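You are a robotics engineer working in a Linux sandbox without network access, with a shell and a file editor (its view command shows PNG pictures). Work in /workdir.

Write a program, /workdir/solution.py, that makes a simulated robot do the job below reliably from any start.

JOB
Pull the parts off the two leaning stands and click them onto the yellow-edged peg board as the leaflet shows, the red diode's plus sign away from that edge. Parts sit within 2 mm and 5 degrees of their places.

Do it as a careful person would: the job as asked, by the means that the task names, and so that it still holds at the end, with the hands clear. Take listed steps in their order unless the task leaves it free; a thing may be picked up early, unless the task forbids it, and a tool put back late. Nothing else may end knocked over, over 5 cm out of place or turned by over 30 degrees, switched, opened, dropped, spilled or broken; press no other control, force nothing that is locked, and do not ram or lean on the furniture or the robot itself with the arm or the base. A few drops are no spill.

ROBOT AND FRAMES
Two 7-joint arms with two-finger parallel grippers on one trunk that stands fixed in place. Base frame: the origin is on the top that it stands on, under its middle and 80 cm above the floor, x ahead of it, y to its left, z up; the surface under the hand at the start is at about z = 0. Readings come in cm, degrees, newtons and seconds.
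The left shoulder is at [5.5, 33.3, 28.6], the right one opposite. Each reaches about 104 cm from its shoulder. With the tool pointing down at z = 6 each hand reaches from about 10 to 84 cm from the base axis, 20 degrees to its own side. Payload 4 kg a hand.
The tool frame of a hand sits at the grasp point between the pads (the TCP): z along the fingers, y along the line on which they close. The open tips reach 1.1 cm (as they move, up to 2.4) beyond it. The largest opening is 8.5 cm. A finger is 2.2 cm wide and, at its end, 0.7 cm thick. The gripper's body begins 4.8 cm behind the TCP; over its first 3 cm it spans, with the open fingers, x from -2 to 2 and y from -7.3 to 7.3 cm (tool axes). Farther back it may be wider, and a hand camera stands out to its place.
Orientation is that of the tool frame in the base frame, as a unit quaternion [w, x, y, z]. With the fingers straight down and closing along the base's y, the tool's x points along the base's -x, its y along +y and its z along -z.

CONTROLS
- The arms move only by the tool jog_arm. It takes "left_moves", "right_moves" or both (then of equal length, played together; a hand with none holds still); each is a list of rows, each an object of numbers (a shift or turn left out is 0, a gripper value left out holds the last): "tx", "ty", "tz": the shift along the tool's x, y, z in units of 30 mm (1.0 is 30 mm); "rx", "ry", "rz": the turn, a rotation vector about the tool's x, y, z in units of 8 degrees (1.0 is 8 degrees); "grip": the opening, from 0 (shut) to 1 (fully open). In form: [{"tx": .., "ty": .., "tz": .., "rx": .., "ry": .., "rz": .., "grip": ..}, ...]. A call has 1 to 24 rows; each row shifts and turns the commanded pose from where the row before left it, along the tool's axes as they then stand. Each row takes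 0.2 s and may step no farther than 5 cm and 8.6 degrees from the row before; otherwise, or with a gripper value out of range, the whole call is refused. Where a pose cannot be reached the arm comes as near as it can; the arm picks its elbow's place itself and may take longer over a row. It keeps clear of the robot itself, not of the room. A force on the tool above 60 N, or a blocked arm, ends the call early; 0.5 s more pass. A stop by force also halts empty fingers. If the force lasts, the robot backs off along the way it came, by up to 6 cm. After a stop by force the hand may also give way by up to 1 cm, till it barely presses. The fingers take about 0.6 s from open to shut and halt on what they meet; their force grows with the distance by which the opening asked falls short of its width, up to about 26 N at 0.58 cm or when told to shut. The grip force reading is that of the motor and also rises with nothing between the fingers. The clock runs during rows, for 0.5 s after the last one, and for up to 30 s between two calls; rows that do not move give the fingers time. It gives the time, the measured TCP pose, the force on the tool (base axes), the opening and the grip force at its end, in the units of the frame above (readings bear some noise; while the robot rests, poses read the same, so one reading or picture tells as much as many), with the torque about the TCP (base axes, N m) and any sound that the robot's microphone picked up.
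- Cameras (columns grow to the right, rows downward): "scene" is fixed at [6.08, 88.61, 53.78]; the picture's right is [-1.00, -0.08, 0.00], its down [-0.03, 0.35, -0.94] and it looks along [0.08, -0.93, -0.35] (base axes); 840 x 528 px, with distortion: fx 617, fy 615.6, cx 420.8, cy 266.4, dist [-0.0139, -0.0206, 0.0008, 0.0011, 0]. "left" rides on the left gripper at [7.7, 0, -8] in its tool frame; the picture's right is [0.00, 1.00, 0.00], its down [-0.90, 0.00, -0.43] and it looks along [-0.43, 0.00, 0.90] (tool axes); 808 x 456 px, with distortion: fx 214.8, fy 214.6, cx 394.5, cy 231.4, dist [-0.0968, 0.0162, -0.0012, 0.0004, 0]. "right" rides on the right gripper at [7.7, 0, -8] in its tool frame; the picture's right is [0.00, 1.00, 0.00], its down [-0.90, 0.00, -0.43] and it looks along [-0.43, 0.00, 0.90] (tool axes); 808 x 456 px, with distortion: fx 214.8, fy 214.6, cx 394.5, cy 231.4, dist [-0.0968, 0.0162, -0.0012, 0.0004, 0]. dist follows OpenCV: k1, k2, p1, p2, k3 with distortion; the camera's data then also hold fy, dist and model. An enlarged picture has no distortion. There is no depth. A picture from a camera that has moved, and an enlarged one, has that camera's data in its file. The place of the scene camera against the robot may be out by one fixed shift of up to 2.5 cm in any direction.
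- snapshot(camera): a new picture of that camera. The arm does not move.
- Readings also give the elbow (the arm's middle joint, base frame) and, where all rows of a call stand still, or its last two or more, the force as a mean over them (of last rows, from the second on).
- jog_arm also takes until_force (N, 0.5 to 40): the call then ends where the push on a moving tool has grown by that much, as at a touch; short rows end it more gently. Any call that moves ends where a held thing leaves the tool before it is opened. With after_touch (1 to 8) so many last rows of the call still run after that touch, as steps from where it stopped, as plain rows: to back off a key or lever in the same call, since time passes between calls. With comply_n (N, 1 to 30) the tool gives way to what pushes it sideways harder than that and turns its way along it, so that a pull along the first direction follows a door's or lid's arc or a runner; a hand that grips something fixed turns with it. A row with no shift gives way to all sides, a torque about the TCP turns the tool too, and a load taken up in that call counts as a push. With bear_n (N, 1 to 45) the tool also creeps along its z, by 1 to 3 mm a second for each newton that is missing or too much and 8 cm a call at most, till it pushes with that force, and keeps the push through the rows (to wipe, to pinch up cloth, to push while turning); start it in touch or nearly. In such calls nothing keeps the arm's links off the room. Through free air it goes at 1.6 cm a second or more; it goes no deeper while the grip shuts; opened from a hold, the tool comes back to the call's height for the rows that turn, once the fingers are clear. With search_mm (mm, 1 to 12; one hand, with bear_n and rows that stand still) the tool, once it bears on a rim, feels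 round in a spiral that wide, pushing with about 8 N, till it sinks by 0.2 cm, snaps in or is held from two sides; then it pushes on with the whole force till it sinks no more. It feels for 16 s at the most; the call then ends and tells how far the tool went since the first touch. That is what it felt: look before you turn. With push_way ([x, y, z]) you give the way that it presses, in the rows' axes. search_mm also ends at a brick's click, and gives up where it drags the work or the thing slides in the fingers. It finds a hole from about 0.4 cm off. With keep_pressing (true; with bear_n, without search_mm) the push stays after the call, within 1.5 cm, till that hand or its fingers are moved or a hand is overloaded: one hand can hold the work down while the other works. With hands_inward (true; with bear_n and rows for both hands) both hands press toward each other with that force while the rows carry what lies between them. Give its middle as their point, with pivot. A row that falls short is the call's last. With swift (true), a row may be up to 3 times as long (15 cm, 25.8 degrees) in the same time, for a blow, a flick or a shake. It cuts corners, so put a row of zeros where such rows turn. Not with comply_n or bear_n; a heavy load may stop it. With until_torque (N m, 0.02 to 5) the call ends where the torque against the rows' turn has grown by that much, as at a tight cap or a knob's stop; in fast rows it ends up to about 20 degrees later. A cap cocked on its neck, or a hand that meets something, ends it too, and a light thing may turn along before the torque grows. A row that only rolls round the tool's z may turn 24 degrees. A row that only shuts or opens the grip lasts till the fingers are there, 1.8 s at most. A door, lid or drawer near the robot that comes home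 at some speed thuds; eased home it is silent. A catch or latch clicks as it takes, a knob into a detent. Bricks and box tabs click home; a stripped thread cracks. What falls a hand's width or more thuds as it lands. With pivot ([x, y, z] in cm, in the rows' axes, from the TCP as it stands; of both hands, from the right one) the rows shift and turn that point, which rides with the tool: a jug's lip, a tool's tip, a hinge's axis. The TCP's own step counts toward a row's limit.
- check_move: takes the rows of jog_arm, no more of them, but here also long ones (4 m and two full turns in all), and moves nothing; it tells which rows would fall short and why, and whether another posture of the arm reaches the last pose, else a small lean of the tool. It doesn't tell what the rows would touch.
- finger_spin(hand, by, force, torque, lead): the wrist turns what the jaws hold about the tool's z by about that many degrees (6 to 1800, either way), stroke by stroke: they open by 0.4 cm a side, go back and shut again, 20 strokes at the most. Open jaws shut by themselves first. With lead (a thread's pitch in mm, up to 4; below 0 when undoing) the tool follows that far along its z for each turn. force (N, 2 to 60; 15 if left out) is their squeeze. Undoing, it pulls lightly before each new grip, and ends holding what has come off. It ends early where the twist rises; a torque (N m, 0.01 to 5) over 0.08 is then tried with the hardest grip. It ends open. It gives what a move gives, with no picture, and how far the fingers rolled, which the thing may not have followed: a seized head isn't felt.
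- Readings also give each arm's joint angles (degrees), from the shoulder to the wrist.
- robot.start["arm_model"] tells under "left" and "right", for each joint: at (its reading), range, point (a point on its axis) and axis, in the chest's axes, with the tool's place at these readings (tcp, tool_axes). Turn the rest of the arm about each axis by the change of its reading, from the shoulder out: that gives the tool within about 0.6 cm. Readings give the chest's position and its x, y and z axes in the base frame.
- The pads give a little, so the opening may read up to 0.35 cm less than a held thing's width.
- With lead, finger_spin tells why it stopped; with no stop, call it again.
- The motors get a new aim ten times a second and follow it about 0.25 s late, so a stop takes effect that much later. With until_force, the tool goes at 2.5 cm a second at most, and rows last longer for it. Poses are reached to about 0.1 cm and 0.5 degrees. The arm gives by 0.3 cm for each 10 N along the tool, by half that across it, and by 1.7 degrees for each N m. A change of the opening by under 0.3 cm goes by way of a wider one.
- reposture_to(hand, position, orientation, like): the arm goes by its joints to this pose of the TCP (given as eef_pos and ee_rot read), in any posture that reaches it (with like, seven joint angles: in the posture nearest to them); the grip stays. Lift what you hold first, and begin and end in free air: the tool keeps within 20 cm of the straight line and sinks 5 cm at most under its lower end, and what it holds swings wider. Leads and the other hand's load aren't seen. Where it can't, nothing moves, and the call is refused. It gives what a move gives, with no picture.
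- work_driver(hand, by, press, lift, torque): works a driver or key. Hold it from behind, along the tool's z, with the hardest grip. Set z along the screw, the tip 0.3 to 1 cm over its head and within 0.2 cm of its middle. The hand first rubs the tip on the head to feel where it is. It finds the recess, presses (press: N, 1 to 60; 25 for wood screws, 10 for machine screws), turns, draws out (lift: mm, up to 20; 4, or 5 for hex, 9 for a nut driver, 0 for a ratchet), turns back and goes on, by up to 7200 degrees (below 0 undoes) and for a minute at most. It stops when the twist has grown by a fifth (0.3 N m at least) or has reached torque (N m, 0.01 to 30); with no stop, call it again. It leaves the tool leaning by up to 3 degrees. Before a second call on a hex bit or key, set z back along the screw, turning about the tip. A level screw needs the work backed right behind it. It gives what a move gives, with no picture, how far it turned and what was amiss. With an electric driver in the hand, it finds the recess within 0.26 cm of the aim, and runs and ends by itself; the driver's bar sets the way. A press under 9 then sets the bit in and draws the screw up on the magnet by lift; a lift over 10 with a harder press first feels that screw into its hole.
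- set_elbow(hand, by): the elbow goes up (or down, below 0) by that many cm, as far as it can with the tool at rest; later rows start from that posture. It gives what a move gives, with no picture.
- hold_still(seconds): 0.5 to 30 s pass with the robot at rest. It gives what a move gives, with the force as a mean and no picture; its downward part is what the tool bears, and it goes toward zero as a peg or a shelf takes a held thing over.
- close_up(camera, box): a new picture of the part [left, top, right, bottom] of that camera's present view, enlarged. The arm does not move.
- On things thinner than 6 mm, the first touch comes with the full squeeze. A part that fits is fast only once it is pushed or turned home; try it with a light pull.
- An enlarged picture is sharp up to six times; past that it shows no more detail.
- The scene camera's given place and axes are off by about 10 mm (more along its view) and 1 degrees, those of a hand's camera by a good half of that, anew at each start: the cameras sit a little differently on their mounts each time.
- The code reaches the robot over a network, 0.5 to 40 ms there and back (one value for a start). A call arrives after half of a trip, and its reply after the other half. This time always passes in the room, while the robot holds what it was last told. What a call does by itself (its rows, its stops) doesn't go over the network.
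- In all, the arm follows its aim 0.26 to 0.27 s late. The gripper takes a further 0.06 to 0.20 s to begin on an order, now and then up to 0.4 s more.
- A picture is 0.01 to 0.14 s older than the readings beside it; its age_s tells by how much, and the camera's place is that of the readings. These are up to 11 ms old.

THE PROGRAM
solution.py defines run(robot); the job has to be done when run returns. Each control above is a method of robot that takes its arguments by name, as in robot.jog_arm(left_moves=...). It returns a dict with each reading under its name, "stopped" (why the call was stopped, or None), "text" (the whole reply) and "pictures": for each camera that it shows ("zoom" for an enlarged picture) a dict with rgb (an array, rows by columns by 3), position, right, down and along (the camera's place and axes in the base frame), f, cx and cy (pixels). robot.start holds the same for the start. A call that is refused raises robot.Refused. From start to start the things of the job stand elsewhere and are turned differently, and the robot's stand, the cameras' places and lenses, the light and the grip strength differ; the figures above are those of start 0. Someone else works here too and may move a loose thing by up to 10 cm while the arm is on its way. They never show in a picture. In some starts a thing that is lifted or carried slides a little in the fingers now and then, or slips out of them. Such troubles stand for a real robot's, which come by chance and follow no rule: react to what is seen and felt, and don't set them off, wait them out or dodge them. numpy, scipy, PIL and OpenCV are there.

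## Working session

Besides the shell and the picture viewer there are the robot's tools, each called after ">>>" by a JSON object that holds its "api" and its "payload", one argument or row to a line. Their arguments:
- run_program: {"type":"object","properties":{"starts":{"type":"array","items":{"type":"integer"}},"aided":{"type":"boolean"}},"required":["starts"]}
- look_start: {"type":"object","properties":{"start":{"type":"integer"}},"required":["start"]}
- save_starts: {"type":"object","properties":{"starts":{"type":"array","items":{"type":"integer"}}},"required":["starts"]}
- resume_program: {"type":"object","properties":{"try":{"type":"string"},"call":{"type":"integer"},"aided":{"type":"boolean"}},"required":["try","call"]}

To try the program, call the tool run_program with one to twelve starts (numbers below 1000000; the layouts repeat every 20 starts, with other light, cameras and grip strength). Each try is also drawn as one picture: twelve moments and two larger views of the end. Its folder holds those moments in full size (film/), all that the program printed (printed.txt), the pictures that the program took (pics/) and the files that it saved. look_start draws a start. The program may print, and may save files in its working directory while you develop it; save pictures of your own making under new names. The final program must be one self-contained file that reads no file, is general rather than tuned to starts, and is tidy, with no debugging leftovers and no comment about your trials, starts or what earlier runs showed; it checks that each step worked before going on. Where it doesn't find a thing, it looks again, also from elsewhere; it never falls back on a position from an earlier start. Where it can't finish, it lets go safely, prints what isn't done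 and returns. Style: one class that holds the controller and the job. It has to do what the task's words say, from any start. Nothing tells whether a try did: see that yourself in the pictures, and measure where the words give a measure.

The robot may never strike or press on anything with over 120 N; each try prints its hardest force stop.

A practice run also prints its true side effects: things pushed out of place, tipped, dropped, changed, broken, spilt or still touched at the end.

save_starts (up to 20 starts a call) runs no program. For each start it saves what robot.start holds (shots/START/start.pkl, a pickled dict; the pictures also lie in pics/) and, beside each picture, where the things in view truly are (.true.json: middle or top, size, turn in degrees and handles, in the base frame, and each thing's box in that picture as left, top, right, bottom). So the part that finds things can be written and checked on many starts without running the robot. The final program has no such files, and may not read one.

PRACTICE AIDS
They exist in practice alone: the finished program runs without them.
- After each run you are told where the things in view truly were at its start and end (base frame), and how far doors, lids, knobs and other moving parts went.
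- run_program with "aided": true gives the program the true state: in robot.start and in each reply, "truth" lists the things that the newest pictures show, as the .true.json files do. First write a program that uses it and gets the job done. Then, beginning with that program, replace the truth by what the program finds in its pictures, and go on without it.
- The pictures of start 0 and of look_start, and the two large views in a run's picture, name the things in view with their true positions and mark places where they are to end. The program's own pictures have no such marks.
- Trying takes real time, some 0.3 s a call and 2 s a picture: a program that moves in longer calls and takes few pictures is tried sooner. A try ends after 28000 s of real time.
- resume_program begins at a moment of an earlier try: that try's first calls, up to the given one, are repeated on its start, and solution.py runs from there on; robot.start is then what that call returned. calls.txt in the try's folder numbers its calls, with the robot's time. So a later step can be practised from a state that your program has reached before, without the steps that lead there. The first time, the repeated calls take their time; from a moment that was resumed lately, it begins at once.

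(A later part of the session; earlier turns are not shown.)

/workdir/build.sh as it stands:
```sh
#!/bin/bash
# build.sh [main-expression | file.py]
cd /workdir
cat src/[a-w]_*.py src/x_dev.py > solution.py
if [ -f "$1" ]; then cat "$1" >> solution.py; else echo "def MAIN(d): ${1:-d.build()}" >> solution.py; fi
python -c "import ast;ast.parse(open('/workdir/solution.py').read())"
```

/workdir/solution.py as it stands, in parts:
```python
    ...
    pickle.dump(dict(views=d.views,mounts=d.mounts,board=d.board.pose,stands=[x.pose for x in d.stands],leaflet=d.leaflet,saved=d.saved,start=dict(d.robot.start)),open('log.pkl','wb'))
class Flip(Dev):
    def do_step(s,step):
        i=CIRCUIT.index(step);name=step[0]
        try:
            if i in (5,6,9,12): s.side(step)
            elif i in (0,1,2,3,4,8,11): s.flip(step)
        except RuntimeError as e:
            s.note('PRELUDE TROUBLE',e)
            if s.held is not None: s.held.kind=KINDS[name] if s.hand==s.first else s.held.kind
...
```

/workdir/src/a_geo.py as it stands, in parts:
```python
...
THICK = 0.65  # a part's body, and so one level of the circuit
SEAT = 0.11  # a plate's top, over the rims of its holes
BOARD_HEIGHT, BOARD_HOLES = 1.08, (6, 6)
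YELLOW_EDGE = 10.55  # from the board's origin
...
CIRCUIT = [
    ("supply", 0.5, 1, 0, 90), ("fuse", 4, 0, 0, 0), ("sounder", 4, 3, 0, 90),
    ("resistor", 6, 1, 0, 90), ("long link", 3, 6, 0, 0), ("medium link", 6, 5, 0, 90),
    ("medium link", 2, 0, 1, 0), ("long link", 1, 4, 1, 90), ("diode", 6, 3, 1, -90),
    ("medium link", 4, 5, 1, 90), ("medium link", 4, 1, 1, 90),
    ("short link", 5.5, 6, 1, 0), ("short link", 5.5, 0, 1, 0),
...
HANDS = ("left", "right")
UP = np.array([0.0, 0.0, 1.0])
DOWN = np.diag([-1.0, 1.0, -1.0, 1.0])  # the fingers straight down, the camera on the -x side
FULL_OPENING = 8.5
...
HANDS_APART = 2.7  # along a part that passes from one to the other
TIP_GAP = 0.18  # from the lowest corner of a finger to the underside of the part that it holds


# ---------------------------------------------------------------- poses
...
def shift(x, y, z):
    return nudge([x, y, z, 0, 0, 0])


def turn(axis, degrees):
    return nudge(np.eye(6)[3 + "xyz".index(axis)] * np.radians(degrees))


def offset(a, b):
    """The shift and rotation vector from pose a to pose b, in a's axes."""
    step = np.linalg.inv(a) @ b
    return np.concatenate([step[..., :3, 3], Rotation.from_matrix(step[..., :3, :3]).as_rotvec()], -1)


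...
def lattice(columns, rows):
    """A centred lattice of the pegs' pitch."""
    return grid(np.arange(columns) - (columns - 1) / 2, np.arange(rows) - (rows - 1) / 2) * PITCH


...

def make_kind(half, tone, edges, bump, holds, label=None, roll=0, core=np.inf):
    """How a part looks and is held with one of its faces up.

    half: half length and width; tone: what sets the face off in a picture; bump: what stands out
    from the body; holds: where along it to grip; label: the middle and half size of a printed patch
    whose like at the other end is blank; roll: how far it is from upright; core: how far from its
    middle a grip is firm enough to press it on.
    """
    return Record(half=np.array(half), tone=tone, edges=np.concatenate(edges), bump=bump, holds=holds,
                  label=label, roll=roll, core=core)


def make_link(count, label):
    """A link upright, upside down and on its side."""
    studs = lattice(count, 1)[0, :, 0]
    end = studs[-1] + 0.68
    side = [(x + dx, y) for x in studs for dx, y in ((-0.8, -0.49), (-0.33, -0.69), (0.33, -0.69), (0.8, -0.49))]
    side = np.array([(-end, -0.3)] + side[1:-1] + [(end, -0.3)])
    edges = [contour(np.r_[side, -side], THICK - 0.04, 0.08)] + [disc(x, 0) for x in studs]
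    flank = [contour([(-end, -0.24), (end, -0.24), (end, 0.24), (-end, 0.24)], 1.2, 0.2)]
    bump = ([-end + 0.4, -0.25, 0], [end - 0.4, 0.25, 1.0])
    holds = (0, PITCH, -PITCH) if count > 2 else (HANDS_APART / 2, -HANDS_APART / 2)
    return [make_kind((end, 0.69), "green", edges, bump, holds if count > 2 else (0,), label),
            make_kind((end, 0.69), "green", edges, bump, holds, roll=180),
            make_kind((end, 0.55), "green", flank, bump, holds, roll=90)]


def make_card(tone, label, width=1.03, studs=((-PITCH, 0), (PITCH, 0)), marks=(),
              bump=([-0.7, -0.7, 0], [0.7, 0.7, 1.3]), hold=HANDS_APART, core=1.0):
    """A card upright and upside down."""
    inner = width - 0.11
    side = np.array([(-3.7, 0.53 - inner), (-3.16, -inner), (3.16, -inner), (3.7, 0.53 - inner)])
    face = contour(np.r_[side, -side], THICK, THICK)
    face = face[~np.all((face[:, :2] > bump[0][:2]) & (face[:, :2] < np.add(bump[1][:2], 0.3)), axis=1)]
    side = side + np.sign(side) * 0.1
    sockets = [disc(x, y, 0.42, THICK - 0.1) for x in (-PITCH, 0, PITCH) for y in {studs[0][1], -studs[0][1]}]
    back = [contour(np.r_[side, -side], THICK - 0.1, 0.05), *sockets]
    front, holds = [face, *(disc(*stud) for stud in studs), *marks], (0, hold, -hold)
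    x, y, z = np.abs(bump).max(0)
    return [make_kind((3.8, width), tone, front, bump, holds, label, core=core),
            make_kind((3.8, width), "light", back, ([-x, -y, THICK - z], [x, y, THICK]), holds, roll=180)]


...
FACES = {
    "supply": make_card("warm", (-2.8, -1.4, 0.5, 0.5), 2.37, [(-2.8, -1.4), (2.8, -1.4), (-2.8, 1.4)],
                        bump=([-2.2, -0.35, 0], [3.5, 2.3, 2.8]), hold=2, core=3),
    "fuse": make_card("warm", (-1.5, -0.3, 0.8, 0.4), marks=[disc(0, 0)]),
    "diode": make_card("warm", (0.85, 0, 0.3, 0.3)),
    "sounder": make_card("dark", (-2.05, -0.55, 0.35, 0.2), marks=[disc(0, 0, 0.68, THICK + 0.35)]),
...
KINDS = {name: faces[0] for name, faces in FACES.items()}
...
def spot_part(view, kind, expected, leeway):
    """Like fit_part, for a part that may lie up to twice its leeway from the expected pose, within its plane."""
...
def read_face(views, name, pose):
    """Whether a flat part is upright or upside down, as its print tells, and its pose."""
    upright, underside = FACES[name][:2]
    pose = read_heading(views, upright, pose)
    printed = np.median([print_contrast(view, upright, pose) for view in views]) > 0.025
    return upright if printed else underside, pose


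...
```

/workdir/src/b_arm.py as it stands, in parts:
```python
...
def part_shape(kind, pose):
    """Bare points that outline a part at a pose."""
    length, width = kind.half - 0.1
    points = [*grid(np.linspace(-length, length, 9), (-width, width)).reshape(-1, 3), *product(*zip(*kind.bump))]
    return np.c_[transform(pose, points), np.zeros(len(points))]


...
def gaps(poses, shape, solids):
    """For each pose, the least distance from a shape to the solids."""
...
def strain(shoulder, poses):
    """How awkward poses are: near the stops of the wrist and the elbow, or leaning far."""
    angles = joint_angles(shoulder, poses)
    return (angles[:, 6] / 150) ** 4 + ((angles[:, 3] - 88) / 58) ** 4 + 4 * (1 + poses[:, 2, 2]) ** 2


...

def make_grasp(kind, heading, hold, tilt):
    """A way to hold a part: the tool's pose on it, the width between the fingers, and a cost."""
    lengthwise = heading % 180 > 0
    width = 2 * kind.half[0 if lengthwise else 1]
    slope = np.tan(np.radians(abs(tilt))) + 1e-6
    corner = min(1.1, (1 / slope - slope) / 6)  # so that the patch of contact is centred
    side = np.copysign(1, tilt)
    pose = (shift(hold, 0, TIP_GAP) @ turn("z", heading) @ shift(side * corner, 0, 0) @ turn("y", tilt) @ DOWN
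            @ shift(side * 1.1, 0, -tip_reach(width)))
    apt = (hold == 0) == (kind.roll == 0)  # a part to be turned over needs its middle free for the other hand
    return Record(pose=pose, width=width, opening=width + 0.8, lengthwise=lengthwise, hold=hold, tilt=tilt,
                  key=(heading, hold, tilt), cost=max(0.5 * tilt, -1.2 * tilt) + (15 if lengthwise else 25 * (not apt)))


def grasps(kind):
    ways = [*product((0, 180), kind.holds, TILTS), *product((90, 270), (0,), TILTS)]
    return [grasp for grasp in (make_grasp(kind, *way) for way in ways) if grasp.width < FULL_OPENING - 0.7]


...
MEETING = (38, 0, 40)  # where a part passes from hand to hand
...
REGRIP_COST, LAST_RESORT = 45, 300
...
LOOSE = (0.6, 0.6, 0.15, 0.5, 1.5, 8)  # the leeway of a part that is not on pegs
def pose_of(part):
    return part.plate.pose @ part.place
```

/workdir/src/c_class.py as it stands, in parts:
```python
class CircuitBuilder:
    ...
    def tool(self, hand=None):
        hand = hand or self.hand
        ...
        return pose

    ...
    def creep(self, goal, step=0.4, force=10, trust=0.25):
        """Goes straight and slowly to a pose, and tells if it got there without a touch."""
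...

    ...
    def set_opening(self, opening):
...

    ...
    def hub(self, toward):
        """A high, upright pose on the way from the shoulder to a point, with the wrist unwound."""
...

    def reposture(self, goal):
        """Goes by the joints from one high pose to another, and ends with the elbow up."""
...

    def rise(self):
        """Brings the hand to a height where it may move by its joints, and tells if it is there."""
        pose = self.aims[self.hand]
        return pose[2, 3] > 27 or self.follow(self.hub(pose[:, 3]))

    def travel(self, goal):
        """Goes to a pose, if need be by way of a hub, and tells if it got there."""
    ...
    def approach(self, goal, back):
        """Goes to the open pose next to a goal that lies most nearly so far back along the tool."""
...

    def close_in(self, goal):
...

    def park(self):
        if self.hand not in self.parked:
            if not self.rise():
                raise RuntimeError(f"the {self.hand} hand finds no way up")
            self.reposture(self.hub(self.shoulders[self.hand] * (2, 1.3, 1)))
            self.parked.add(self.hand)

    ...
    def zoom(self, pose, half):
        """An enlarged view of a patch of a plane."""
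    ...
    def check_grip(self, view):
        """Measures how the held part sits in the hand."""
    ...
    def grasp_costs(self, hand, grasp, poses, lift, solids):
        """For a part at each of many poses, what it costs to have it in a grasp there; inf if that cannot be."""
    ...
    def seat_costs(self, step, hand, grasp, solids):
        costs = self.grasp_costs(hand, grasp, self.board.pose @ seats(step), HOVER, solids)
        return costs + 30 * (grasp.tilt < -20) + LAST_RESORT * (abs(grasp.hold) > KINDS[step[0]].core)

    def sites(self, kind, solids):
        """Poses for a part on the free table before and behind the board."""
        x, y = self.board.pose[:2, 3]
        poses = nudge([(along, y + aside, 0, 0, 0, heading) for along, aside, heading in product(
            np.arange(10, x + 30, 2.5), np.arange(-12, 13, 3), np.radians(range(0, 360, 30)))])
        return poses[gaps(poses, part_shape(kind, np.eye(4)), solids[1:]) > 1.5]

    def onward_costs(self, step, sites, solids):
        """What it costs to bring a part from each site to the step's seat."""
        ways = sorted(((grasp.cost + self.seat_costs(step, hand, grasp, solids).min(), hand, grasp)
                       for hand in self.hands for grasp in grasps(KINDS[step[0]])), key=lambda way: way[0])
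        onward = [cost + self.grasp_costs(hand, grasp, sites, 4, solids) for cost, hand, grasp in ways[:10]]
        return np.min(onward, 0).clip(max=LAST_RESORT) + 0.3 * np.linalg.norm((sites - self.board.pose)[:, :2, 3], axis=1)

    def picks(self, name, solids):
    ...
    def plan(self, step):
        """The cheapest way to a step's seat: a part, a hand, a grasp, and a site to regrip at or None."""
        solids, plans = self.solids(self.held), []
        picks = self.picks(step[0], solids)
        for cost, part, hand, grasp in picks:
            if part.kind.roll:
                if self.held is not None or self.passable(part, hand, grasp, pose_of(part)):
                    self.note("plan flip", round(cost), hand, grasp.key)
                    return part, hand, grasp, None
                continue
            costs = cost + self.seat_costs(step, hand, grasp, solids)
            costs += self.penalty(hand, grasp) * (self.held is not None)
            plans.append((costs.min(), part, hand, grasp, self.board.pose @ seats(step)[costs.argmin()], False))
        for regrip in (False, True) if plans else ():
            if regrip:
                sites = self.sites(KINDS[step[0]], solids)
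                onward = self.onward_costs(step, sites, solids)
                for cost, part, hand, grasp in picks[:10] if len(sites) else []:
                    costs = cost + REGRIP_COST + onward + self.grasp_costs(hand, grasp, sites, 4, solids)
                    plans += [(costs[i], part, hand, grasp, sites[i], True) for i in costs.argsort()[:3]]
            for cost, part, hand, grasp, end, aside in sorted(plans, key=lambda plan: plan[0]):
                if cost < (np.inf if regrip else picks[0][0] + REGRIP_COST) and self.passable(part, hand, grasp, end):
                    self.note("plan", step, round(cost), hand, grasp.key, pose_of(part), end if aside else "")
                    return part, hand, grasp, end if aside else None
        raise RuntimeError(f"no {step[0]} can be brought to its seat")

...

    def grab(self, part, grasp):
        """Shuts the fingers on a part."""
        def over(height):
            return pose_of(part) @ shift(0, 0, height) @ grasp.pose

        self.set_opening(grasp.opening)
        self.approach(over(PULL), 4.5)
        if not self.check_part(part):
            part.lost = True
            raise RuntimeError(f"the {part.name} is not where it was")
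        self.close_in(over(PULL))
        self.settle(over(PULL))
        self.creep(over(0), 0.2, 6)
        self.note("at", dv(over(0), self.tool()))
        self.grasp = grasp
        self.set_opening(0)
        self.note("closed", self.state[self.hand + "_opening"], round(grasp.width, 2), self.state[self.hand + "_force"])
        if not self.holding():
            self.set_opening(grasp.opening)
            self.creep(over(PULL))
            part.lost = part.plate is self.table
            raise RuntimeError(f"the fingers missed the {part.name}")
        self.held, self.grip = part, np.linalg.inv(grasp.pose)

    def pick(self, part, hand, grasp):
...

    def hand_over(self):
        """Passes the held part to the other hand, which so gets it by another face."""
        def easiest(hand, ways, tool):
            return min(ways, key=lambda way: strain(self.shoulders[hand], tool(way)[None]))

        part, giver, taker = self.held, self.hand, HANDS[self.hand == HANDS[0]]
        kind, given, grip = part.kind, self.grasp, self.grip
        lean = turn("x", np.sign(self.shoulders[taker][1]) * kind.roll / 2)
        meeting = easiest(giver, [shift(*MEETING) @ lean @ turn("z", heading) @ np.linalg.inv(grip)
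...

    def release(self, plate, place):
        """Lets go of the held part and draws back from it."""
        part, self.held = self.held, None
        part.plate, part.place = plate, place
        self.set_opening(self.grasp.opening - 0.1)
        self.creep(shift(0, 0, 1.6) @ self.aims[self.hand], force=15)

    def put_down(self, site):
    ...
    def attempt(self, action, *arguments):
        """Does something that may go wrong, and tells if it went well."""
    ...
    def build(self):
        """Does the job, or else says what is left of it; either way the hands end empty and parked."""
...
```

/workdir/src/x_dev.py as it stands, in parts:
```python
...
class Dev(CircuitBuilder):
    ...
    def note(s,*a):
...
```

```bash
cd /workdir; python - <<'E'
def sub(s,a,b):
    assert s.count(a)==1,(s.count(a),a)
    return s.replace(a,b)
p='src/a_geo.py';s=open(p).read()
old=s[s.index('def make_kind('):s.index('def make_link(')]
new='''def make_kind(half, tone, edges, bump, holds, label=None, roll=0):
    """How a part looks and is held with one of its faces up.

    half: half length and width; tone: what sets the face off in a picture; bump: what stands out
    from the body; holds: where along it to grip; label: the middle and half size of a
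    printed patch whose like at the other end is blank; roll: how far it is from upright.
    """
    return Record(half=np.array(half), tone=tone, edges=np.concatenate(edges), bump=bump, holds=holds,
                  label=label, roll=roll)


'''
s=s.replace(old,new)
s=sub(s,", hold=HANDS_APART, core=1.0):","):")
s=sub(s,"(0, hold, -hold)","(0, 2, -2)")
s=sub(s,", label, core=core)",", label)")
s=sub(s,", hold=2, core=3),","),")
s=sub(s,'''TIP_GAP = 0.18  # from the lowest corner of a finger to the underside of the part that it holds
''','''TIP_GAP = 0.18  # from the lowest corner of a finger to the underside of the part that it holds
DEEP_GAP = -0.15  # the same in a surer grip, with which a part cannot be pressed on
''')
s=sub(s,'''SEAT = 0.11  # a plate's top, over the rims of its holes
''','''SEAT, PEG_TOP = 0.11, 0.36  # a plate's top and its pegs', over the rims of its holes
''')
open(p,'w').write(s)

p='src/b_arm.py';s=open(p).read()
s=sub(s,'def make_grasp(kind, heading, hold, tilt):','def make_grasp(kind, heading, hold, tilt, gap):')
s=sub(s,'shift(hold, 0, TIP_GAP)','shift(hold, 0, gap)')
s=sub(s,'''    apt = (hold == 0) == (kind.roll == 0)  # a part to be turned over needs its middle free for the other hand
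''','')
s=sub(s,'''hold=hold, tilt=tilt,
                  key=(heading, hold, tilt), cost=max(0.5 * tilt, -1.2 * tilt) + (15 if lengthwise else 25 * (not apt)))''','''hold=hold, tilt=tilt, gap=gap,
                  key=(heading, hold, tilt), cost=max(0.5 * tilt, -1.2 * tilt) + 15 * lengthwise + 25 * (hold != 0))''')
s=sub(s,'''    return [grasp for grasp in (make_grasp(kind, *way) for way in ways) if grasp.width < FULL_OPENING - 0.7]''','''    found = [make_grasp(kind, *way, DEEP_GAP if kind.roll == 180 else TIP_GAP) for way in ways]
    return [grasp for grasp in found if grasp.width < FULL_OPENING - 0.7]''')
open(p,'w').write(s)

p='src/c_class.py';s=open(p).read()
s=sub(s,"LAST_RESORT * (abs(grasp.hold) > KINDS[step[0]].core)","LAST_RESORT * (grasp.gap < 0)")
old=s[s.index('    def sites(self'):s.index('    def onward_costs')]
s=s.replace(old,'''    def sites(self, kind, solids):
        """Free poses for a part: on the table before and behind the board, and aslant on the board's pegs."""
        x, y = self.board.pose[:2, 3]
        poses = [shift(along, y + aside, 0) @ turn("z", heading) for along, aside, heading
                 in product(np.arange(10, x + 30, 2.5), range(-12, 13, 3), range(0, 360, 30))]
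        poses += [self.board.pose @ shift(*hole + PEG_TOP * UP) @ turn("z", heading)
                  for hole, heading in product(lattice(4, 4).reshape(-1, 3), range(45, 360, 90))]
        return np.array(poses)[gaps(np.array(poses), part_shape(kind, shift(0, 0, 1.6)), solids) > 1.5]

''')
s=sub(s,'''        return np.min(onward, 0).clip(max=LAST_RESORT) + 0.3 * np.linalg.norm((sites - self.board.pose)[:, :2, 3], axis=1)
''','''        distances = np.linalg.norm((sites - self.board.pose)[:, :2, 3], axis=1)
        return np.min(onward, 0).clip(max=LAST_RESORT) + 0.3 * distances + 100 * (sites[:, 2, 3] > 0)
''')
s=sub(s,'''        solids, plans = self.solids(self.held), []
        picks = self.picks(step[0], solids)
''','''        picks = self.picks(step[0], self.solids(self.held))
        solids, plans = self.solids(picks[0][1] if picks else None), []
''')
s=sub(s,'''            if not self.rise():
                raise RuntimeError(f"the {self.hand} hand finds no way up")
''','''            pose = self.aims[self.hand]
            if not (self.rise() or self.creep(shift(0, 0, 32 - pose[2, 3]) @ pose, 1)):
                raise RuntimeError(f"the {self.hand} hand finds no way up")
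''')
s=sub(s,'''    def grab(self, part, grasp):
        """Shuts the fingers on a part."""''','''    def grab(self, part, grasp, shut=0.0):
        """Closes the fingers on a part, toward the given opening."""''')
s=sub(s,'''        self.set_opening(0)
        self.note("closed"''','''        self.set_opening(shut)
        self.note("closed"''')
old=s[s.index('    def hand_over(self):'):s.index('    def release(self')]
s=s.replace(old,'''    def meet(self, goals):
        """Goes by the joints to the easiest of some poses high between the shoulders."""
        shoulder = self.shoulders[self.hand]
        if not self.rise():
            raise RuntimeError(f"the {self.hand} hand finds no way up")
        self.parked.discard(self.hand)
        self.reposture(self.hub(shoulder * (2, 1, 1)))
        self.reposture(goals[strain(shoulder, np.array(goals)).argmin()])

    def take_over(self, part, pose, fingers):
        """Gently grips a part that the other hand holds out at about a pose, beside that hand's fingers, if any."""
        self.meet([pose @ turn("z", heading) @ shift(0, 0, 10) @ DOWN for heading in (0, 180)])
        view = self.zoom(pose, (7.5, 4))
        pose, _ = max((spot_part(view, kind, pose, LOOSE) for kind in FACES[part.name][:2]), key=lambda fit: fit[1])
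        part.plate, (part.kind, part.place) = self.table, read_face([view], part.name, pose)
        taken = None if fingers is None else offset(part.place, fingers)[0]
        hold = 0 if taken is None else taken - np.copysign(HANDS_APART, taken)
        self.note("handover", part.kind.roll, pose, taken, hold)
        grasp = min((make_grasp(KINDS[part.name], heading, hold, 0, DEEP_GAP) for heading in (0, 180)),
                    key=lambda grasp: np.linalg.norm(offset(self.tool(), part.place @ grasp.pose)[3:]))
        self.grab(part, grasp, grasp.width - 0.3)

    def hand_over(self):
        """Passes the held part to the other hand, which so gets it by another face."""
        part, giver, taker = self.held, self.hand, HANDS[self.hand == HANDS[0]]
        kind, given = part.kind, self.grasp
        meeting = shift(*MEETING) @ turn("x", np.sign(self.shoulders[taker][1]) * kind.roll / 2)
        self.meet([meeting @ turn("z", heading) @ np.linalg.inv(self.grip) for heading in (0, 180)])
        self.check_grip(self.zoom(self.tool() @ self.grip, (7.5, 4)))
        grip = self.grip
        middle = self.tool() @ grip @ shift(0, 0, THICK / 2 if kind.roll == 180 else KINDS[part.name].half[1])
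        pose = max((middle @ turn("x", roll) @ shift(0, 0, -THICK / 2) for roll in (kind.roll, -kind.roll)),
                   key=lambda pose: pose[:3, 2] @ self.shoulders[taker])
        fingers = None if given.lengthwise else self.tool() @ np.linalg.inv(given.pose) @ shift(given.hold, 0, 0)
        self.hand, self.held = taker, None
        if self.attempt(self.take_over, part, pose, fingers):
            leaving, staying = giver, taker
        else:
            leaving, staying = taker, giver
            self.grasp, self.grip, part.kind, part.lost = given, grip, kind, False
        self.hand, self.held = leaving, None
        self.set_opening(min(self.state[leaving + "_opening"] + 1.5, FULL_OPENING))
        self.hand, self.held = staying, part
        self.set_opening(0)
        self.hand, self.held = leaving, None
        self.creep(self.aims[leaving] @ shift(0, 0, -9), 1)
        self.park()
        self.hand, self.held = staying, part
        if staying == giver:
            raise self.trouble

''')
open(p,'w').write(s)
E
grep -n "def attempt" -A12 src/c_class.py
```

```text
733:    def attempt(self, action, *arguments):
734-        """Does something that may go wrong, and tells if it went well."""
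735-        try:
736-            action(*arguments)
737-        except (RuntimeError, self.robot.Refused) as trouble:
738-            self.note("TROUBLE", trouble)
739-            self.trouble = trouble
740-            return False
741-        return True
742-
743-    def do_step(self, step):
744-        self.snapped, self.failures, well = False, Counter(), True
745-        for _ in range(ATTEMPTS):
```

```bash
cd /workdir; python - <<'E'
def sub(s,a,b):
    assert s.count(a)==1,(s.count(a),a)
    return s.replace(a,b)
p='src/c_class.py';s=open(p).read()
old=s[s.index('        self.hand, self.held = leaving, None\n        self.set_opening(min'):s.index('        if staying == giver:')]
s=s.replace(old,'''        self.held = None
        for self.hand, opening in ((leaving, min(self.state[leaving + "_opening"] + 1.5, FULL_OPENING)), (staying, 0)):
            self.set_opening(opening)
        self.hand = leaving
        self.creep(self.aims[leaving] @ shift(0, 0, -9), 1)
        self.attempt(self.park)
        self.hand, self.held = staying, part
''')
s=sub(s,'''        for self.hand, opening in ((leaving, min(self.state[leaving + "_opening"] + 1.5, FULL_OPENING)), (staying, 0)):
            self.set_opening(opening)
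        self.hand = leaving
''','''        self.hand = leaving
        self.set_opening(min(self.state[leaving + "_opening"] + 1.5, FULL_OPENING))
        self.hand = staying
        self.set_opening(0)
        self.hand = leaving
''')
s=sub(s,'''        self.held = None
        self.hand = leaving
''','''        self.hand, self.held = leaving, None
''')
open(p,'w').write(s)
E
cat > e6.py <<'E'
class Flip(Dev):
    def do_step(s,step):
        i=CIRCUIT.index(step);name=step[0]
        try:
            if i in (5,6,9,12): s.side(step)
            elif i in (0,1,2,4,8,11): s.flip(step)
        except (RuntimeError,s.robot.Refused) as e:
            s.note('PRELUDE TROUBLE',e)
            if s.held is not None: s.held.kind=KINDS[name] if s.hand==s.first else s.held.kind
            s.attempt(s.recover)
        super().do_step(step)
    def flip(s,step):
        s.failures=Counter()
        _,part,hand,g=s.picks(step[0],s.solids(None))[0];s.first=hand
        s.pick(part,hand,g);part.kind=FACES[part.name][1]
        s.hand_over()
        solids=s.solids(part);sites=s.sites(part.kind,solids)@shift(0,0,-part.kind.bump[0][2]+.4)
        c=s.grasp_costs(s.hand,s.grasp,sites,4,solids)+np.random.default_rng(s.robot.n).uniform(0,15,len(sites))
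        s.put_down(sites[c.argmin()]);s.approach(s.aims[s.hand],4);part.lost=True;s.note('DROP flipped',part.name,pose_of(part))
    def side(s,step):
        s.failures=Counter()
        for _,part,hand,g in s.picks(step[0],s.solids(None)):
            if g.lengthwise and abs(g.tilt)>30:
                solids=s.solids(part);sites=s.sites(part.kind,solids);sites=sites[sites[:,2,3]==0]
                sites=np.concatenate([sites@shift(0,0,1.25)@turn('x',a) for a in(88,-88)])
                c=s.grasp_costs(hand,g,sites,0,solids)+np.random.default_rng(s.robot.n).uniform(0,15,len(sites))
                if np.isfinite(c.min()): break
        else: return s.note('no side')
        s.first=hand;s.pick(part,hand,g);site=sites[c.argmin()]
        up=lambda h:shift(0,0,h)@site@np.linalg.inv(s.grip)
        s.approach(up(1),3);s.close_in(up(1));s.creep(up(-.6),.15,3);s.release(s.table,site);s.approach(s.aims[s.hand],4);part.lost=True;s.note('DROP side',part.name,site)
def MAIN(d):
    d.__class__=Flip
    d.build()
E
cat > ev.sh <<'E'
#!/bin/bash
# ev.sh RUN [pattern]: compact event list
grep -E "${2:-TROUBLE|SEARCH|FOUND|DROP|searched|tapped|end:|Error|no side|plan flip}" /workdir/runs/$1/log.txt | sed -E 's/(\.[0-9]{2})[0-9]+/\1/g; s/np.float64//; s/ +/ /g; s/\[ /[/g; s/array//; s/^\[([0-9]+) [0-9]+ (.)\]/\1\2/; s/SEARCH ([a-z ]+) \[[^]]*\]/SEARCH \1/' | cut -c1-${3:-130} | awk '{k=$0; sub(/^[^ ]+ /,"",k); if (c[k]++<2) print}'
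E
chmod +x ev.sh; ./build.sh e6.py; cat > t16.py <<'E'
from off import *
exec(open('e6.py').read().replace('class Flip(Dev)','class Flip(Off)').split('def MAIN')[0])
for n in (16,14):
    o=Flip(n);o.robot.n=1
    step=CIRCUIT[5];o.failures=Counter();ok=0
    for _,part,hand,g in o.picks(step[0],o.solids(None)):
        if g.lengthwise and abs(g.tilt)>30:
            solids=o.solids(part);sites=o.sites(part.kind,solids);nb=(sites[:,2,3]>0).sum();sites=sites[sites[:,2,3]==0]
            sites=np.concatenate([sites@shift(0,0,1.25)@turn('x',a) for a in(88,-88)])
            c=o.grasp_costs(hand,g,sites,0,solids)
            if np.isfinite(c.min()): print(n,hand,g.key,c.min(),nb,len(sites));break
E
timeout 500 python t16.py
```

```text
16 right (90, 0, 46) 15.40330834712288 64 968
14 right (270, 0, 46) 15.431803401592685 64 468
```

>>> {"api": "run_program", "payload": {
  "starts": [62,63,65,66,70,74],
  "aided": true
}}

```text
start 62: the program ran to its end; ended at 258 s after 186 calls; force stops 0; side effects: pc fuse is still touched; picture: runs/030_start62/film.png
truly, at the start (base frame, cm): yellow-edged peg board middle [29.2, 6.5, 0.8], turned -90.0 degrees; supply block middle [30.3, 31.4, 5.4], turned -86.0 degrees; fuse card middle [31.4, 21.6, 4.8], turned 4.0 degrees; sounder card middle [41.7, 33.5, 13.5], turned 4.0 degrees; resistor card middle [42.1, 27.9, 13.5], turned 4.0 degrees; long link middle [24.9, -8.0, 6.5], turned -2.0 degrees; medium link middle [33.7, -8.3, 13.4], turned -2.0 degrees; diode card middle [42.4, 22.3, 13.5], turned 4.0 degrees; long link middle [24.7, -13.6, 6.5], turned -2.0 degrees; medium link middle [33.5, -13.9, 13.4], turned -2.0 degrees; medium link middle [22.3, -19.1, 4.8], turned -2.0 degrees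; medium link middle [33.3, -19.5, 13.4], turned -2.0 degrees; short link middle [36.8, 24.8, 9.1], turned 4.0 degrees; short link middle [27.8, -19.3, 9.1], turned -2.0 degrees; link stand middle [28.4, -13.7, 7.8], turned -92.0 degrees; module stand middle [37.0, 27.6, 7.8], turned -86.0 degrees
truly, at the end (base frame, cm): yellow-edged peg board middle [29.2, 6.4, 0.8], turned -90.0 degrees; supply block middle [24.0, 13.4, 2.5], turned -90.0 degrees; fuse card middle [38.0, -0.3, 40.0], turned -180.0 degrees; sounder card middle [41.7, 33.5, 13.5], turned 4.0 degrees; resistor card middle [42.0, 27.9, 13.5], turned 4.0 degrees; long link middle [24.9, -8.0, 6.5], turned -2.0 degrees; medium link middle [33.7, -8.3, 13.4], turned -2.0 degrees; diode card middle [42.4, 22.3, 13.5], turned 4.0 degrees; long link middle [24.7, -13.6, 6.5], turned -2.0 degrees; medium link middle [33.5, -13.9, 13.4], turned -2.0 degrees; medium link middle [22.3, -19.1, 4.8], turned -2.0 degrees; medium link middle [33.3, -19.5, 13.4], turned -2.0 degrees; short link middle [36.8, 24.8, 9.1], turned 4.0 degrees; short link middle [27.8, -19.3, 9.1], turned -2.0 degrees; leaflet middle [60.8, 9.2, 13.3], turned -92.0 degrees; link stand middle [28.4, -13.7, 7.8], turned -92.0 degrees
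truly, parts that move: fan switch slides from 0 (shut) to 6 (open) mm: 0 at the start, 0 to 0 on the way, 0 at the end
~~~~~~^^^^^^^^^^
  File "solution.py", line 1508, in do_step
    elif i in (0,1,2,4,8,11): s.flip(step)
                              ~~~~~~^^^^^^
  File "solution.py", line 1521, in flip
    s.put_down(sites[c.argmin()]);s.approach(s.aims[s.hand],4);part.lost=True;s.note('DROP flipped',part.name,pose_of(part))
                     ~~~~~~~~^^
ValueError: attempt to get argmin of an empty sequence

start 63: the program ran to its end; ended at 192 s after 112 calls; force stops 0; side effects: pc supply is still touched; picture: runs/030_start63/film.png
truly, at the start (base frame, cm): yellow-edged peg board middle [31.1, 32.3, 0.8], turned -96.0 degrees; supply block middle [27.1, 58.4, 5.4], turned -92.0 degrees; fuse card middle [27.2, 48.6, 4.8], turned -2.0 degrees; sounder card middle [38.6, 59.4, 13.5], turned -2.0 degrees; resistor card middle [38.4, 53.8, 13.5], turned -2.0 degrees; long link middle [29.2, 14.9, 6.5], turned 6.0 degrees; medium link middle [37.9, 15.8, 13.4], turned 6.0 degrees; diode card middle [38.2, 48.2, 13.5], turned -2.0 degrees; long link middle [29.7, 9.3, 6.5], turned 6.0 degrees; medium link middle [38.5, 10.3, 13.4], turned 6.0 degrees; medium link middle [28.1, 3.6, 4.8], turned 6.0 degrees; medium link middle [39.1, 4.7, 13.4], turned 6.0 degrees; short link middle [32.8, 51.2, 9.1], turned -2.0 degrees; short link middle [33.6, 4.1, 9.1], turned 6.0 degrees; link stand middle [33.4, 9.7, 7.8], turned -84.0 degrees; module stand middle [33.3, 54.0, 7.8], turned -92.0 degrees
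truly, at the end (base frame, cm): yellow-edged peg board middle [31.1, 32.3, 0.8], turned -96.0 degrees; supply block middle [37.9, 0.8, 39.9], turned 82.0 degrees; fuse card middle [27.2, 48.6, 4.8], turned -2.0 degrees; sounder card middle [38.6, 59.4, 13.5], turned -2.0 degrees; resistor card middle [38.4, 53.8, 13.5], turned -2.0 degrees; long link middle [29.2, 14.9, 6.5], turned 6.0 degrees; medium link middle [37.9, 15.8, 13.4], turned 6.0 degrees; diode card middle [38.2, 48.2, 13.5], turned -2.0 degrees; long link middle [29.7, 9.3, 6.5], turned 6.0 degrees; medium link middle [38.5, 10.3, 13.4], turned 6.0 degrees; medium link middle [28.1, 3.6, 4.8], turned 6.0 degrees; medium link middle [39.1, 4.7, 13.4], turned 6.0 degrees; short link middle [32.8, 51.2, 9.1], turned -2.0 degrees; short link middle [33.6, 4.1, 9.1], turned 6.0 degrees; fan middle [33.5, 75.6, 4.0], turned to -0.0 degrees (shut 0.0, open 360.0); reed switch module middle [25.1, 67.2, 1.6], turned -90.0 degrees
truly, parts that move: fan turns from 0 (shut) to 360 (open) degrees: -0 at the start, -0 to -0 on the way, -0 at the end
~~~~~~^^^^^^^^^^
  File "solution.py", line 1508, in do_step
    elif i in (0,1,2,4,8,11): s.flip(step)
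                              ~~~~~~^^^^^^
  File "solution.py", line 1521, in flip
    s.put_down(sites[c.argmin()]);s.approach(s.aims[s.hand],4);part.lost=True;s.note('DROP flipped',part.name,pose_of(part))
                     ~~~~~~~~^^
ValueError: attempt to get argmin of an empty sequence

start 65: the program ran to its end; ended at 308 s after 203 calls; force stops 0; side effects: pc fuse is still touched; picture: runs/030_start65/film.png
truly, at the start (base frame, cm): yellow-edged peg board middle [36.7, 6.2, 0.8], turned -84.0 degrees; supply block middle [21.5, 31.0, 5.4], turned -87.0 degrees; fuse card middle [22.5, 21.2, 4.8], turned 3.0 degrees; sounder card middle [32.9, 33.0, 13.5], turned 3.0 degrees; resistor card middle [33.2, 27.5, 13.5], turned 3.0 degrees; long link middle [18.8, -9.9, 6.5], turned 0.0 degrees; medium link middle [27.6, -10.0, 13.4], turned 0.0 degrees; diode card middle [33.5, 21.9, 13.5], turned 3.0 degrees; long link middle [18.8, -15.5, 6.5], turned 0.0 degrees; medium link middle [27.6, -15.6, 13.4], turned 0.0 degrees; medium link middle [16.5, -21.1, 4.8], turned 0.0 degrees; medium link middle [27.5, -21.2, 13.4], turned 0.0 degrees; short link middle [27.9, 24.3, 9.1], turned 3.0 degrees; short link middle [22.0, -21.2, 9.1], turned 0.0 degrees; leaflet middle [63.1, 3.5, 13.3], turned -90.0 degrees; two-stud link middle [55.5, -22.4, 0.5], turned 180.0 degrees
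truly, at the end (base frame, cm): yellow-edged peg board middle [36.7, 6.2, 0.8], turned -84.0 degrees; supply block middle [30.7, 12.6, 2.5], turned -83.0 degrees; fuse card middle [38.0, -0.6, 39.9], turned 180.0 degrees; sounder card middle [32.9, 33.0, 13.5], turned 3.0 degrees; resistor card middle [33.2, 27.5, 13.5], turned 3.0 degrees; long link middle [18.8, -9.9, 6.5], turned 0.0 degrees; medium link middle [27.6, -10.0, 13.4], turned 0.0 degrees; diode card middle [33.5, 21.9, 13.5], turned 3.0 degrees; long link middle [18.8, -15.5, 6.5], turned 0.0 degrees; medium link middle [27.6, -15.6, 13.4], turned 0.0 degrees; medium link middle [16.5, -21.1, 4.8], turned 0.0 degrees; medium link middle [27.5, -21.2, 13.4], turned 0.0 degrees; short link middle [27.9, 24.3, 9.1], turned 3.0 degrees; short link middle [22.0, -21.2, 9.1], turned 0.0 degrees; leaflet middle [63.1, 3.5, 13.3], turned -90.0 degrees; buzzer module middle [27.8, -40.7, 0.9], turned -180.0 degrees
truly, parts that move: fan switch slides from 0 (shut) to 6 (open) mm: 0 at the start, 0 to 0 on the way, 0 at the end
~~~~~~^^^^^^^^^^
  File "solution.py", line 1508, in do_step
    elif i in (0,1,2,4,8,11): s.flip(step)
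                              ~~~~~~^^^^^^
  File "solution.py", line 1521, in flip
    s.put_down(sites[c.argmin()]);s.approach(s.aims[s.hand],4);part.lost=True;s.note('DROP flipped',part.name,pose_of(part))
                     ~~~~~~~~^^
ValueError: attempt to get argmin of an empty sequence

start 66: the program ran to its end; ended at 179 s after 111 calls; force stops 0; side effects: pc supply is still touched; picture: runs/030_start66/film.png
truly, at the start (base frame, cm): yellow-edged peg board middle [30.4, 5.9, 0.8], turned -87.0 degrees; supply block middle [29.9, 31.5, 5.4], turned -97.0 degrees; fuse card middle [29.2, 21.7, 4.8], turned -7.0 degrees; sounder card middle [41.5, 31.5, 13.5], turned -7.0 degrees; resistor card middle [40.8, 26.0, 13.5], turned -7.0 degrees; long link middle [28.8, -9.3, 6.5], turned 3.0 degrees; medium link middle [37.6, -8.9, 13.4], turned 3.0 degrees; diode card middle [40.2, 20.4, 13.5], turned -7.0 degrees; long link middle [29.1, -14.9, 6.5], turned 3.0 degrees; medium link middle [37.9, -14.5, 13.4], turned 3.0 degrees; medium link middle [27.1, -20.6, 4.8], turned 3.0 degrees; medium link middle [38.1, -20.1, 13.4], turned 3.0 degrees; short link middle [35.0, 23.8, 9.1], turned -7.0 degrees; short link middle [32.6, -20.4, 9.1], turned 3.0 degrees; link stand middle [32.7, -14.8, 7.8], turned -87.0 degrees; module stand middle [35.7, 26.5, 7.8], turned -97.0 degrees
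truly, at the end (base frame, cm): yellow-edged peg board middle [30.4, 5.9, 0.8], turned -87.0 degrees; supply block middle [38.0, -1.2, 40.0], turned 167.0 degrees; fuse card middle [29.2, 21.7, 4.8], turned -7.0 degrees; sounder card middle [41.5, 31.5, 13.5], turned -7.0 degrees; resistor card middle [40.8, 26.0, 13.5], turned -7.0 degrees; long link middle [28.8, -9.3, 6.5], turned 3.0 degrees; medium link middle [37.6, -8.9, 13.4], turned 3.0 degrees; diode card middle [40.2, 20.4, 13.5], turned -7.0 degrees; long link middle [29.1, -14.9, 6.5], turned 3.0 degrees; medium link middle [37.9, -14.5, 13.4], turned 3.0 degrees; medium link middle [27.1, -20.6, 4.8], turned 3.0 degrees; medium link middle [38.1, -20.1, 13.4], turned 3.0 degrees; short link middle [35.0, 23.8, 9.1], turned -7.0 degrees; short link middle [32.6, -20.4, 9.1], turned 3.0 degrees; leaflet middle [59.1, 9.6, 13.3], turned -86.0 degrees; link stand middle [32.7, -14.8, 7.8], turned -87.0 degrees
truly, parts that move: fan switch slides from 0 (shut) to 6 (open) mm: 0 at the start, 0 to 0 on the way, 0 at the end
~~~~~~^^^^^^^^^^
  File "solution.py", line 1508, in do_step
    elif i in (0,1,2,4,8,11): s.flip(step)
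                              ~~~~~~^^^^^^
  File "solution.py", line 1521, in flip
    s.put_down(sites[c.argmin()]);s.approach(s.aims[s.hand],4);part.lost=True;s.note('DROP flipped',part.name,pose_of(part))
                     ~~~~~~~~^^
ValueError: attempt to get argmin of an empty sequence

start 70: the program ran to its end; ended at 216 s after 146 calls; force stops 0; side effects: pc supply is still touched; picture: runs/030_start70/film.png
truly, at the start (base frame, cm): yellow-edged peg board middle [30.2, 6.8, 0.8], turned -91.0 degrees; supply block middle [27.5, 30.8, 5.4], turned -91.0 degrees; fuse card middle [27.8, 21.0, 4.8], turned -1.0 degrees; sounder card middle [39.1, 31.9, 13.5], turned -1.0 degrees; resistor card middle [38.9, 26.3, 13.5], turned -1.0 degrees; long link middle [28.3, -9.2, 6.5], turned 9.0 degrees; medium link middle [37.1, -7.8, 13.4], turned 9.0 degrees; diode card middle [38.8, 20.7, 13.5], turned -1.0 degrees; long link middle [29.2, -14.7, 6.5], turned 9.0 degrees; medium link middle [37.9, -13.3, 13.4], turned 9.0 degrees; medium link middle [27.9, -20.6, 4.8], turned 9.0 degrees; medium link middle [38.8, -18.8, 13.4], turned 9.0 degrees; short link middle [33.4, 23.7, 9.1], turned -1.0 degrees; short link middle [33.4, -19.7, 9.1], turned 9.0 degrees; module stand middle [33.8, 26.4, 7.8], turned -91.0 degrees; link stand middle [32.8, -14.1, 7.8], turned -81.0 degrees
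truly, at the end (base frame, cm): yellow-edged peg board middle [30.2, 6.8, 0.8], turned -91.0 degrees; supply block middle [37.9, -1.3, 40.0], turned -115.0 degrees; fuse card middle [27.8, 21.0, 4.8], turned -1.0 degrees; sounder card middle [39.1, 31.9, 13.5], turned -1.0 degrees; resistor card middle [38.9, 26.3, 13.5], turned -1.0 degrees; long link middle [28.3, -9.2, 6.5], turned 9.0 degrees; medium link middle [37.1, -7.8, 13.4], turned 9.0 degrees; diode card middle [38.8, 20.7, 13.5], turned -1.0 degrees; long link middle [29.2, -14.7, 6.5], turned 9.0 degrees; medium link middle [37.9, -13.3, 13.4], turned 9.0 degrees; medium link middle [27.9, -20.6, 4.8], turned 9.0 degrees; medium link middle [38.8, -18.8, 13.4], turned 9.0 degrees; short link middle [33.4, 23.6, 9.1], turned -1.0 degrees; short link middle [33.4, -19.7, 9.1], turned 9.0 degrees; leaflet middle [60.6, 8.5, 13.3], turned -87.0 degrees; link stand middle [32.8, -14.1, 7.8], turned -81.0 degrees
truly, parts that move: fan switch slides from 0 (shut) to 6 (open) mm: 0 at the start, 0 to 0 on the way, 0 at the end
~~~~~~^^^^^^^^^^
  File "solution.py", line 1508, in do_step
    elif i in (0,1,2,4,8,11): s.flip(step)
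                              ~~~~~~^^^^^^
  File "solution.py", line 1521, in flip
    s.put_down(sites[c.argmin()]);s.approach(s.aims[s.hand],4);part.lost=True;s.note('DROP flipped',part.name,pose_of(part))
                     ~~~~~~~~^^
ValueError: attempt to get argmin of an empty sequence

start 74: the program ran to its end; ended at 247 s after 158 calls; force stops 0; side effects: pc supply is still touched; picture: runs/030_start74/film.png
truly, at the start (base frame, cm): yellow-edged peg board middle [30.9, 30.8, 0.8], turned -90.0 degrees; supply block middle [21.2, 56.3, 5.4], turned -90.0 degrees; fuse card middle [21.6, 46.5, 4.8], turned 0.0 degrees; sounder card middle [32.7, 57.6, 13.5], turned 0.0 degrees; resistor card middle [32.6, 52.0, 13.5], turned 0.0 degrees; long link middle [26.9, 16.9, 6.5], turned -6.0 degrees; medium link middle [35.6, 16.0, 13.4], turned -6.0 degrees; diode card middle [32.6, 46.4, 13.5], turned 0.0 degrees; long link middle [26.3, 11.4, 6.5], turned -6.0 degrees; medium link middle [35.0, 10.4, 13.4], turned -6.0 degrees; medium link middle [23.5, 6.0, 4.8], turned -6.0 degrees; medium link middle [34.5, 4.9, 13.4], turned -6.0 degrees; short link middle [27.1, 49.2, 9.1], turned 0.0 degrees; short link middle [29.0, 5.4, 9.1], turned -6.0 degrees; link stand middle [29.9, 11.0, 7.8], turned -96.0 degrees; red diode module middle [59.3, -11.4, 15.3], turned 180.0 degrees
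truly, at the end (base frame, cm): yellow-edged peg board middle [30.9, 30.8, 0.8], turned -90.0 degrees; supply block middle [38.0, 1.3, 40.0], turned 21.0 degrees; fuse card middle [21.6, 46.5, 4.8], turned 0.0 degrees; sounder card middle [32.7, 57.6, 13.5], turned 0.0 degrees; resistor card middle [32.6, 52.0, 13.5], turned 0.0 degrees; long link middle [26.9, 16.9, 6.5], turned -6.0 degrees; medium link middle [35.6, 16.0, 13.4], turned -6.0 degrees; diode card middle [32.6, 46.4, 13.5], turned 0.0 degrees; long link middle [26.3, 11.4, 6.5], turned -6.0 degrees; medium link middle [35.0, 10.4, 13.4], turned -6.0 degrees; medium link middle [23.5, 6.0, 4.8], turned -6.0 degrees; medium link middle [34.5, 4.9, 13.4], turned -6.0 degrees; short link middle [27.1, 49.2, 9.1], turned 0.0 degrees; short link middle [29.0, 5.4, 9.1], turned -6.0 degrees; fan middle [28.5, 75.6, 4.0], turned to -0.0 degrees (shut 0.0, open 360.0); three-stud link middle [25.7, 67.2, 1.6], turned -90.0 degrees
truly, parts that move: fan turns from 0 (shut) to 360 (open) degrees: -0 at the start, -0 to -0 on the way, -0 at the end
~~~~~~^^^^^^^^^^
  File "solution.py", line 1508, in do_step
    elif i in (0,1,2,4,8,11): s.flip(step)
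                              ~~~~~~^^^^^^
  File "solution.py", line 1521, in flip
    s.put_down(sites[c.argmin()]);s.approach(s.aims[s.hand],4);part.lost=True;s.note('DROP flipped',part.name,pose_of(part))
                     ~~~~~~~~^^
ValueError: attempt to get argmin of an empty sequence
```

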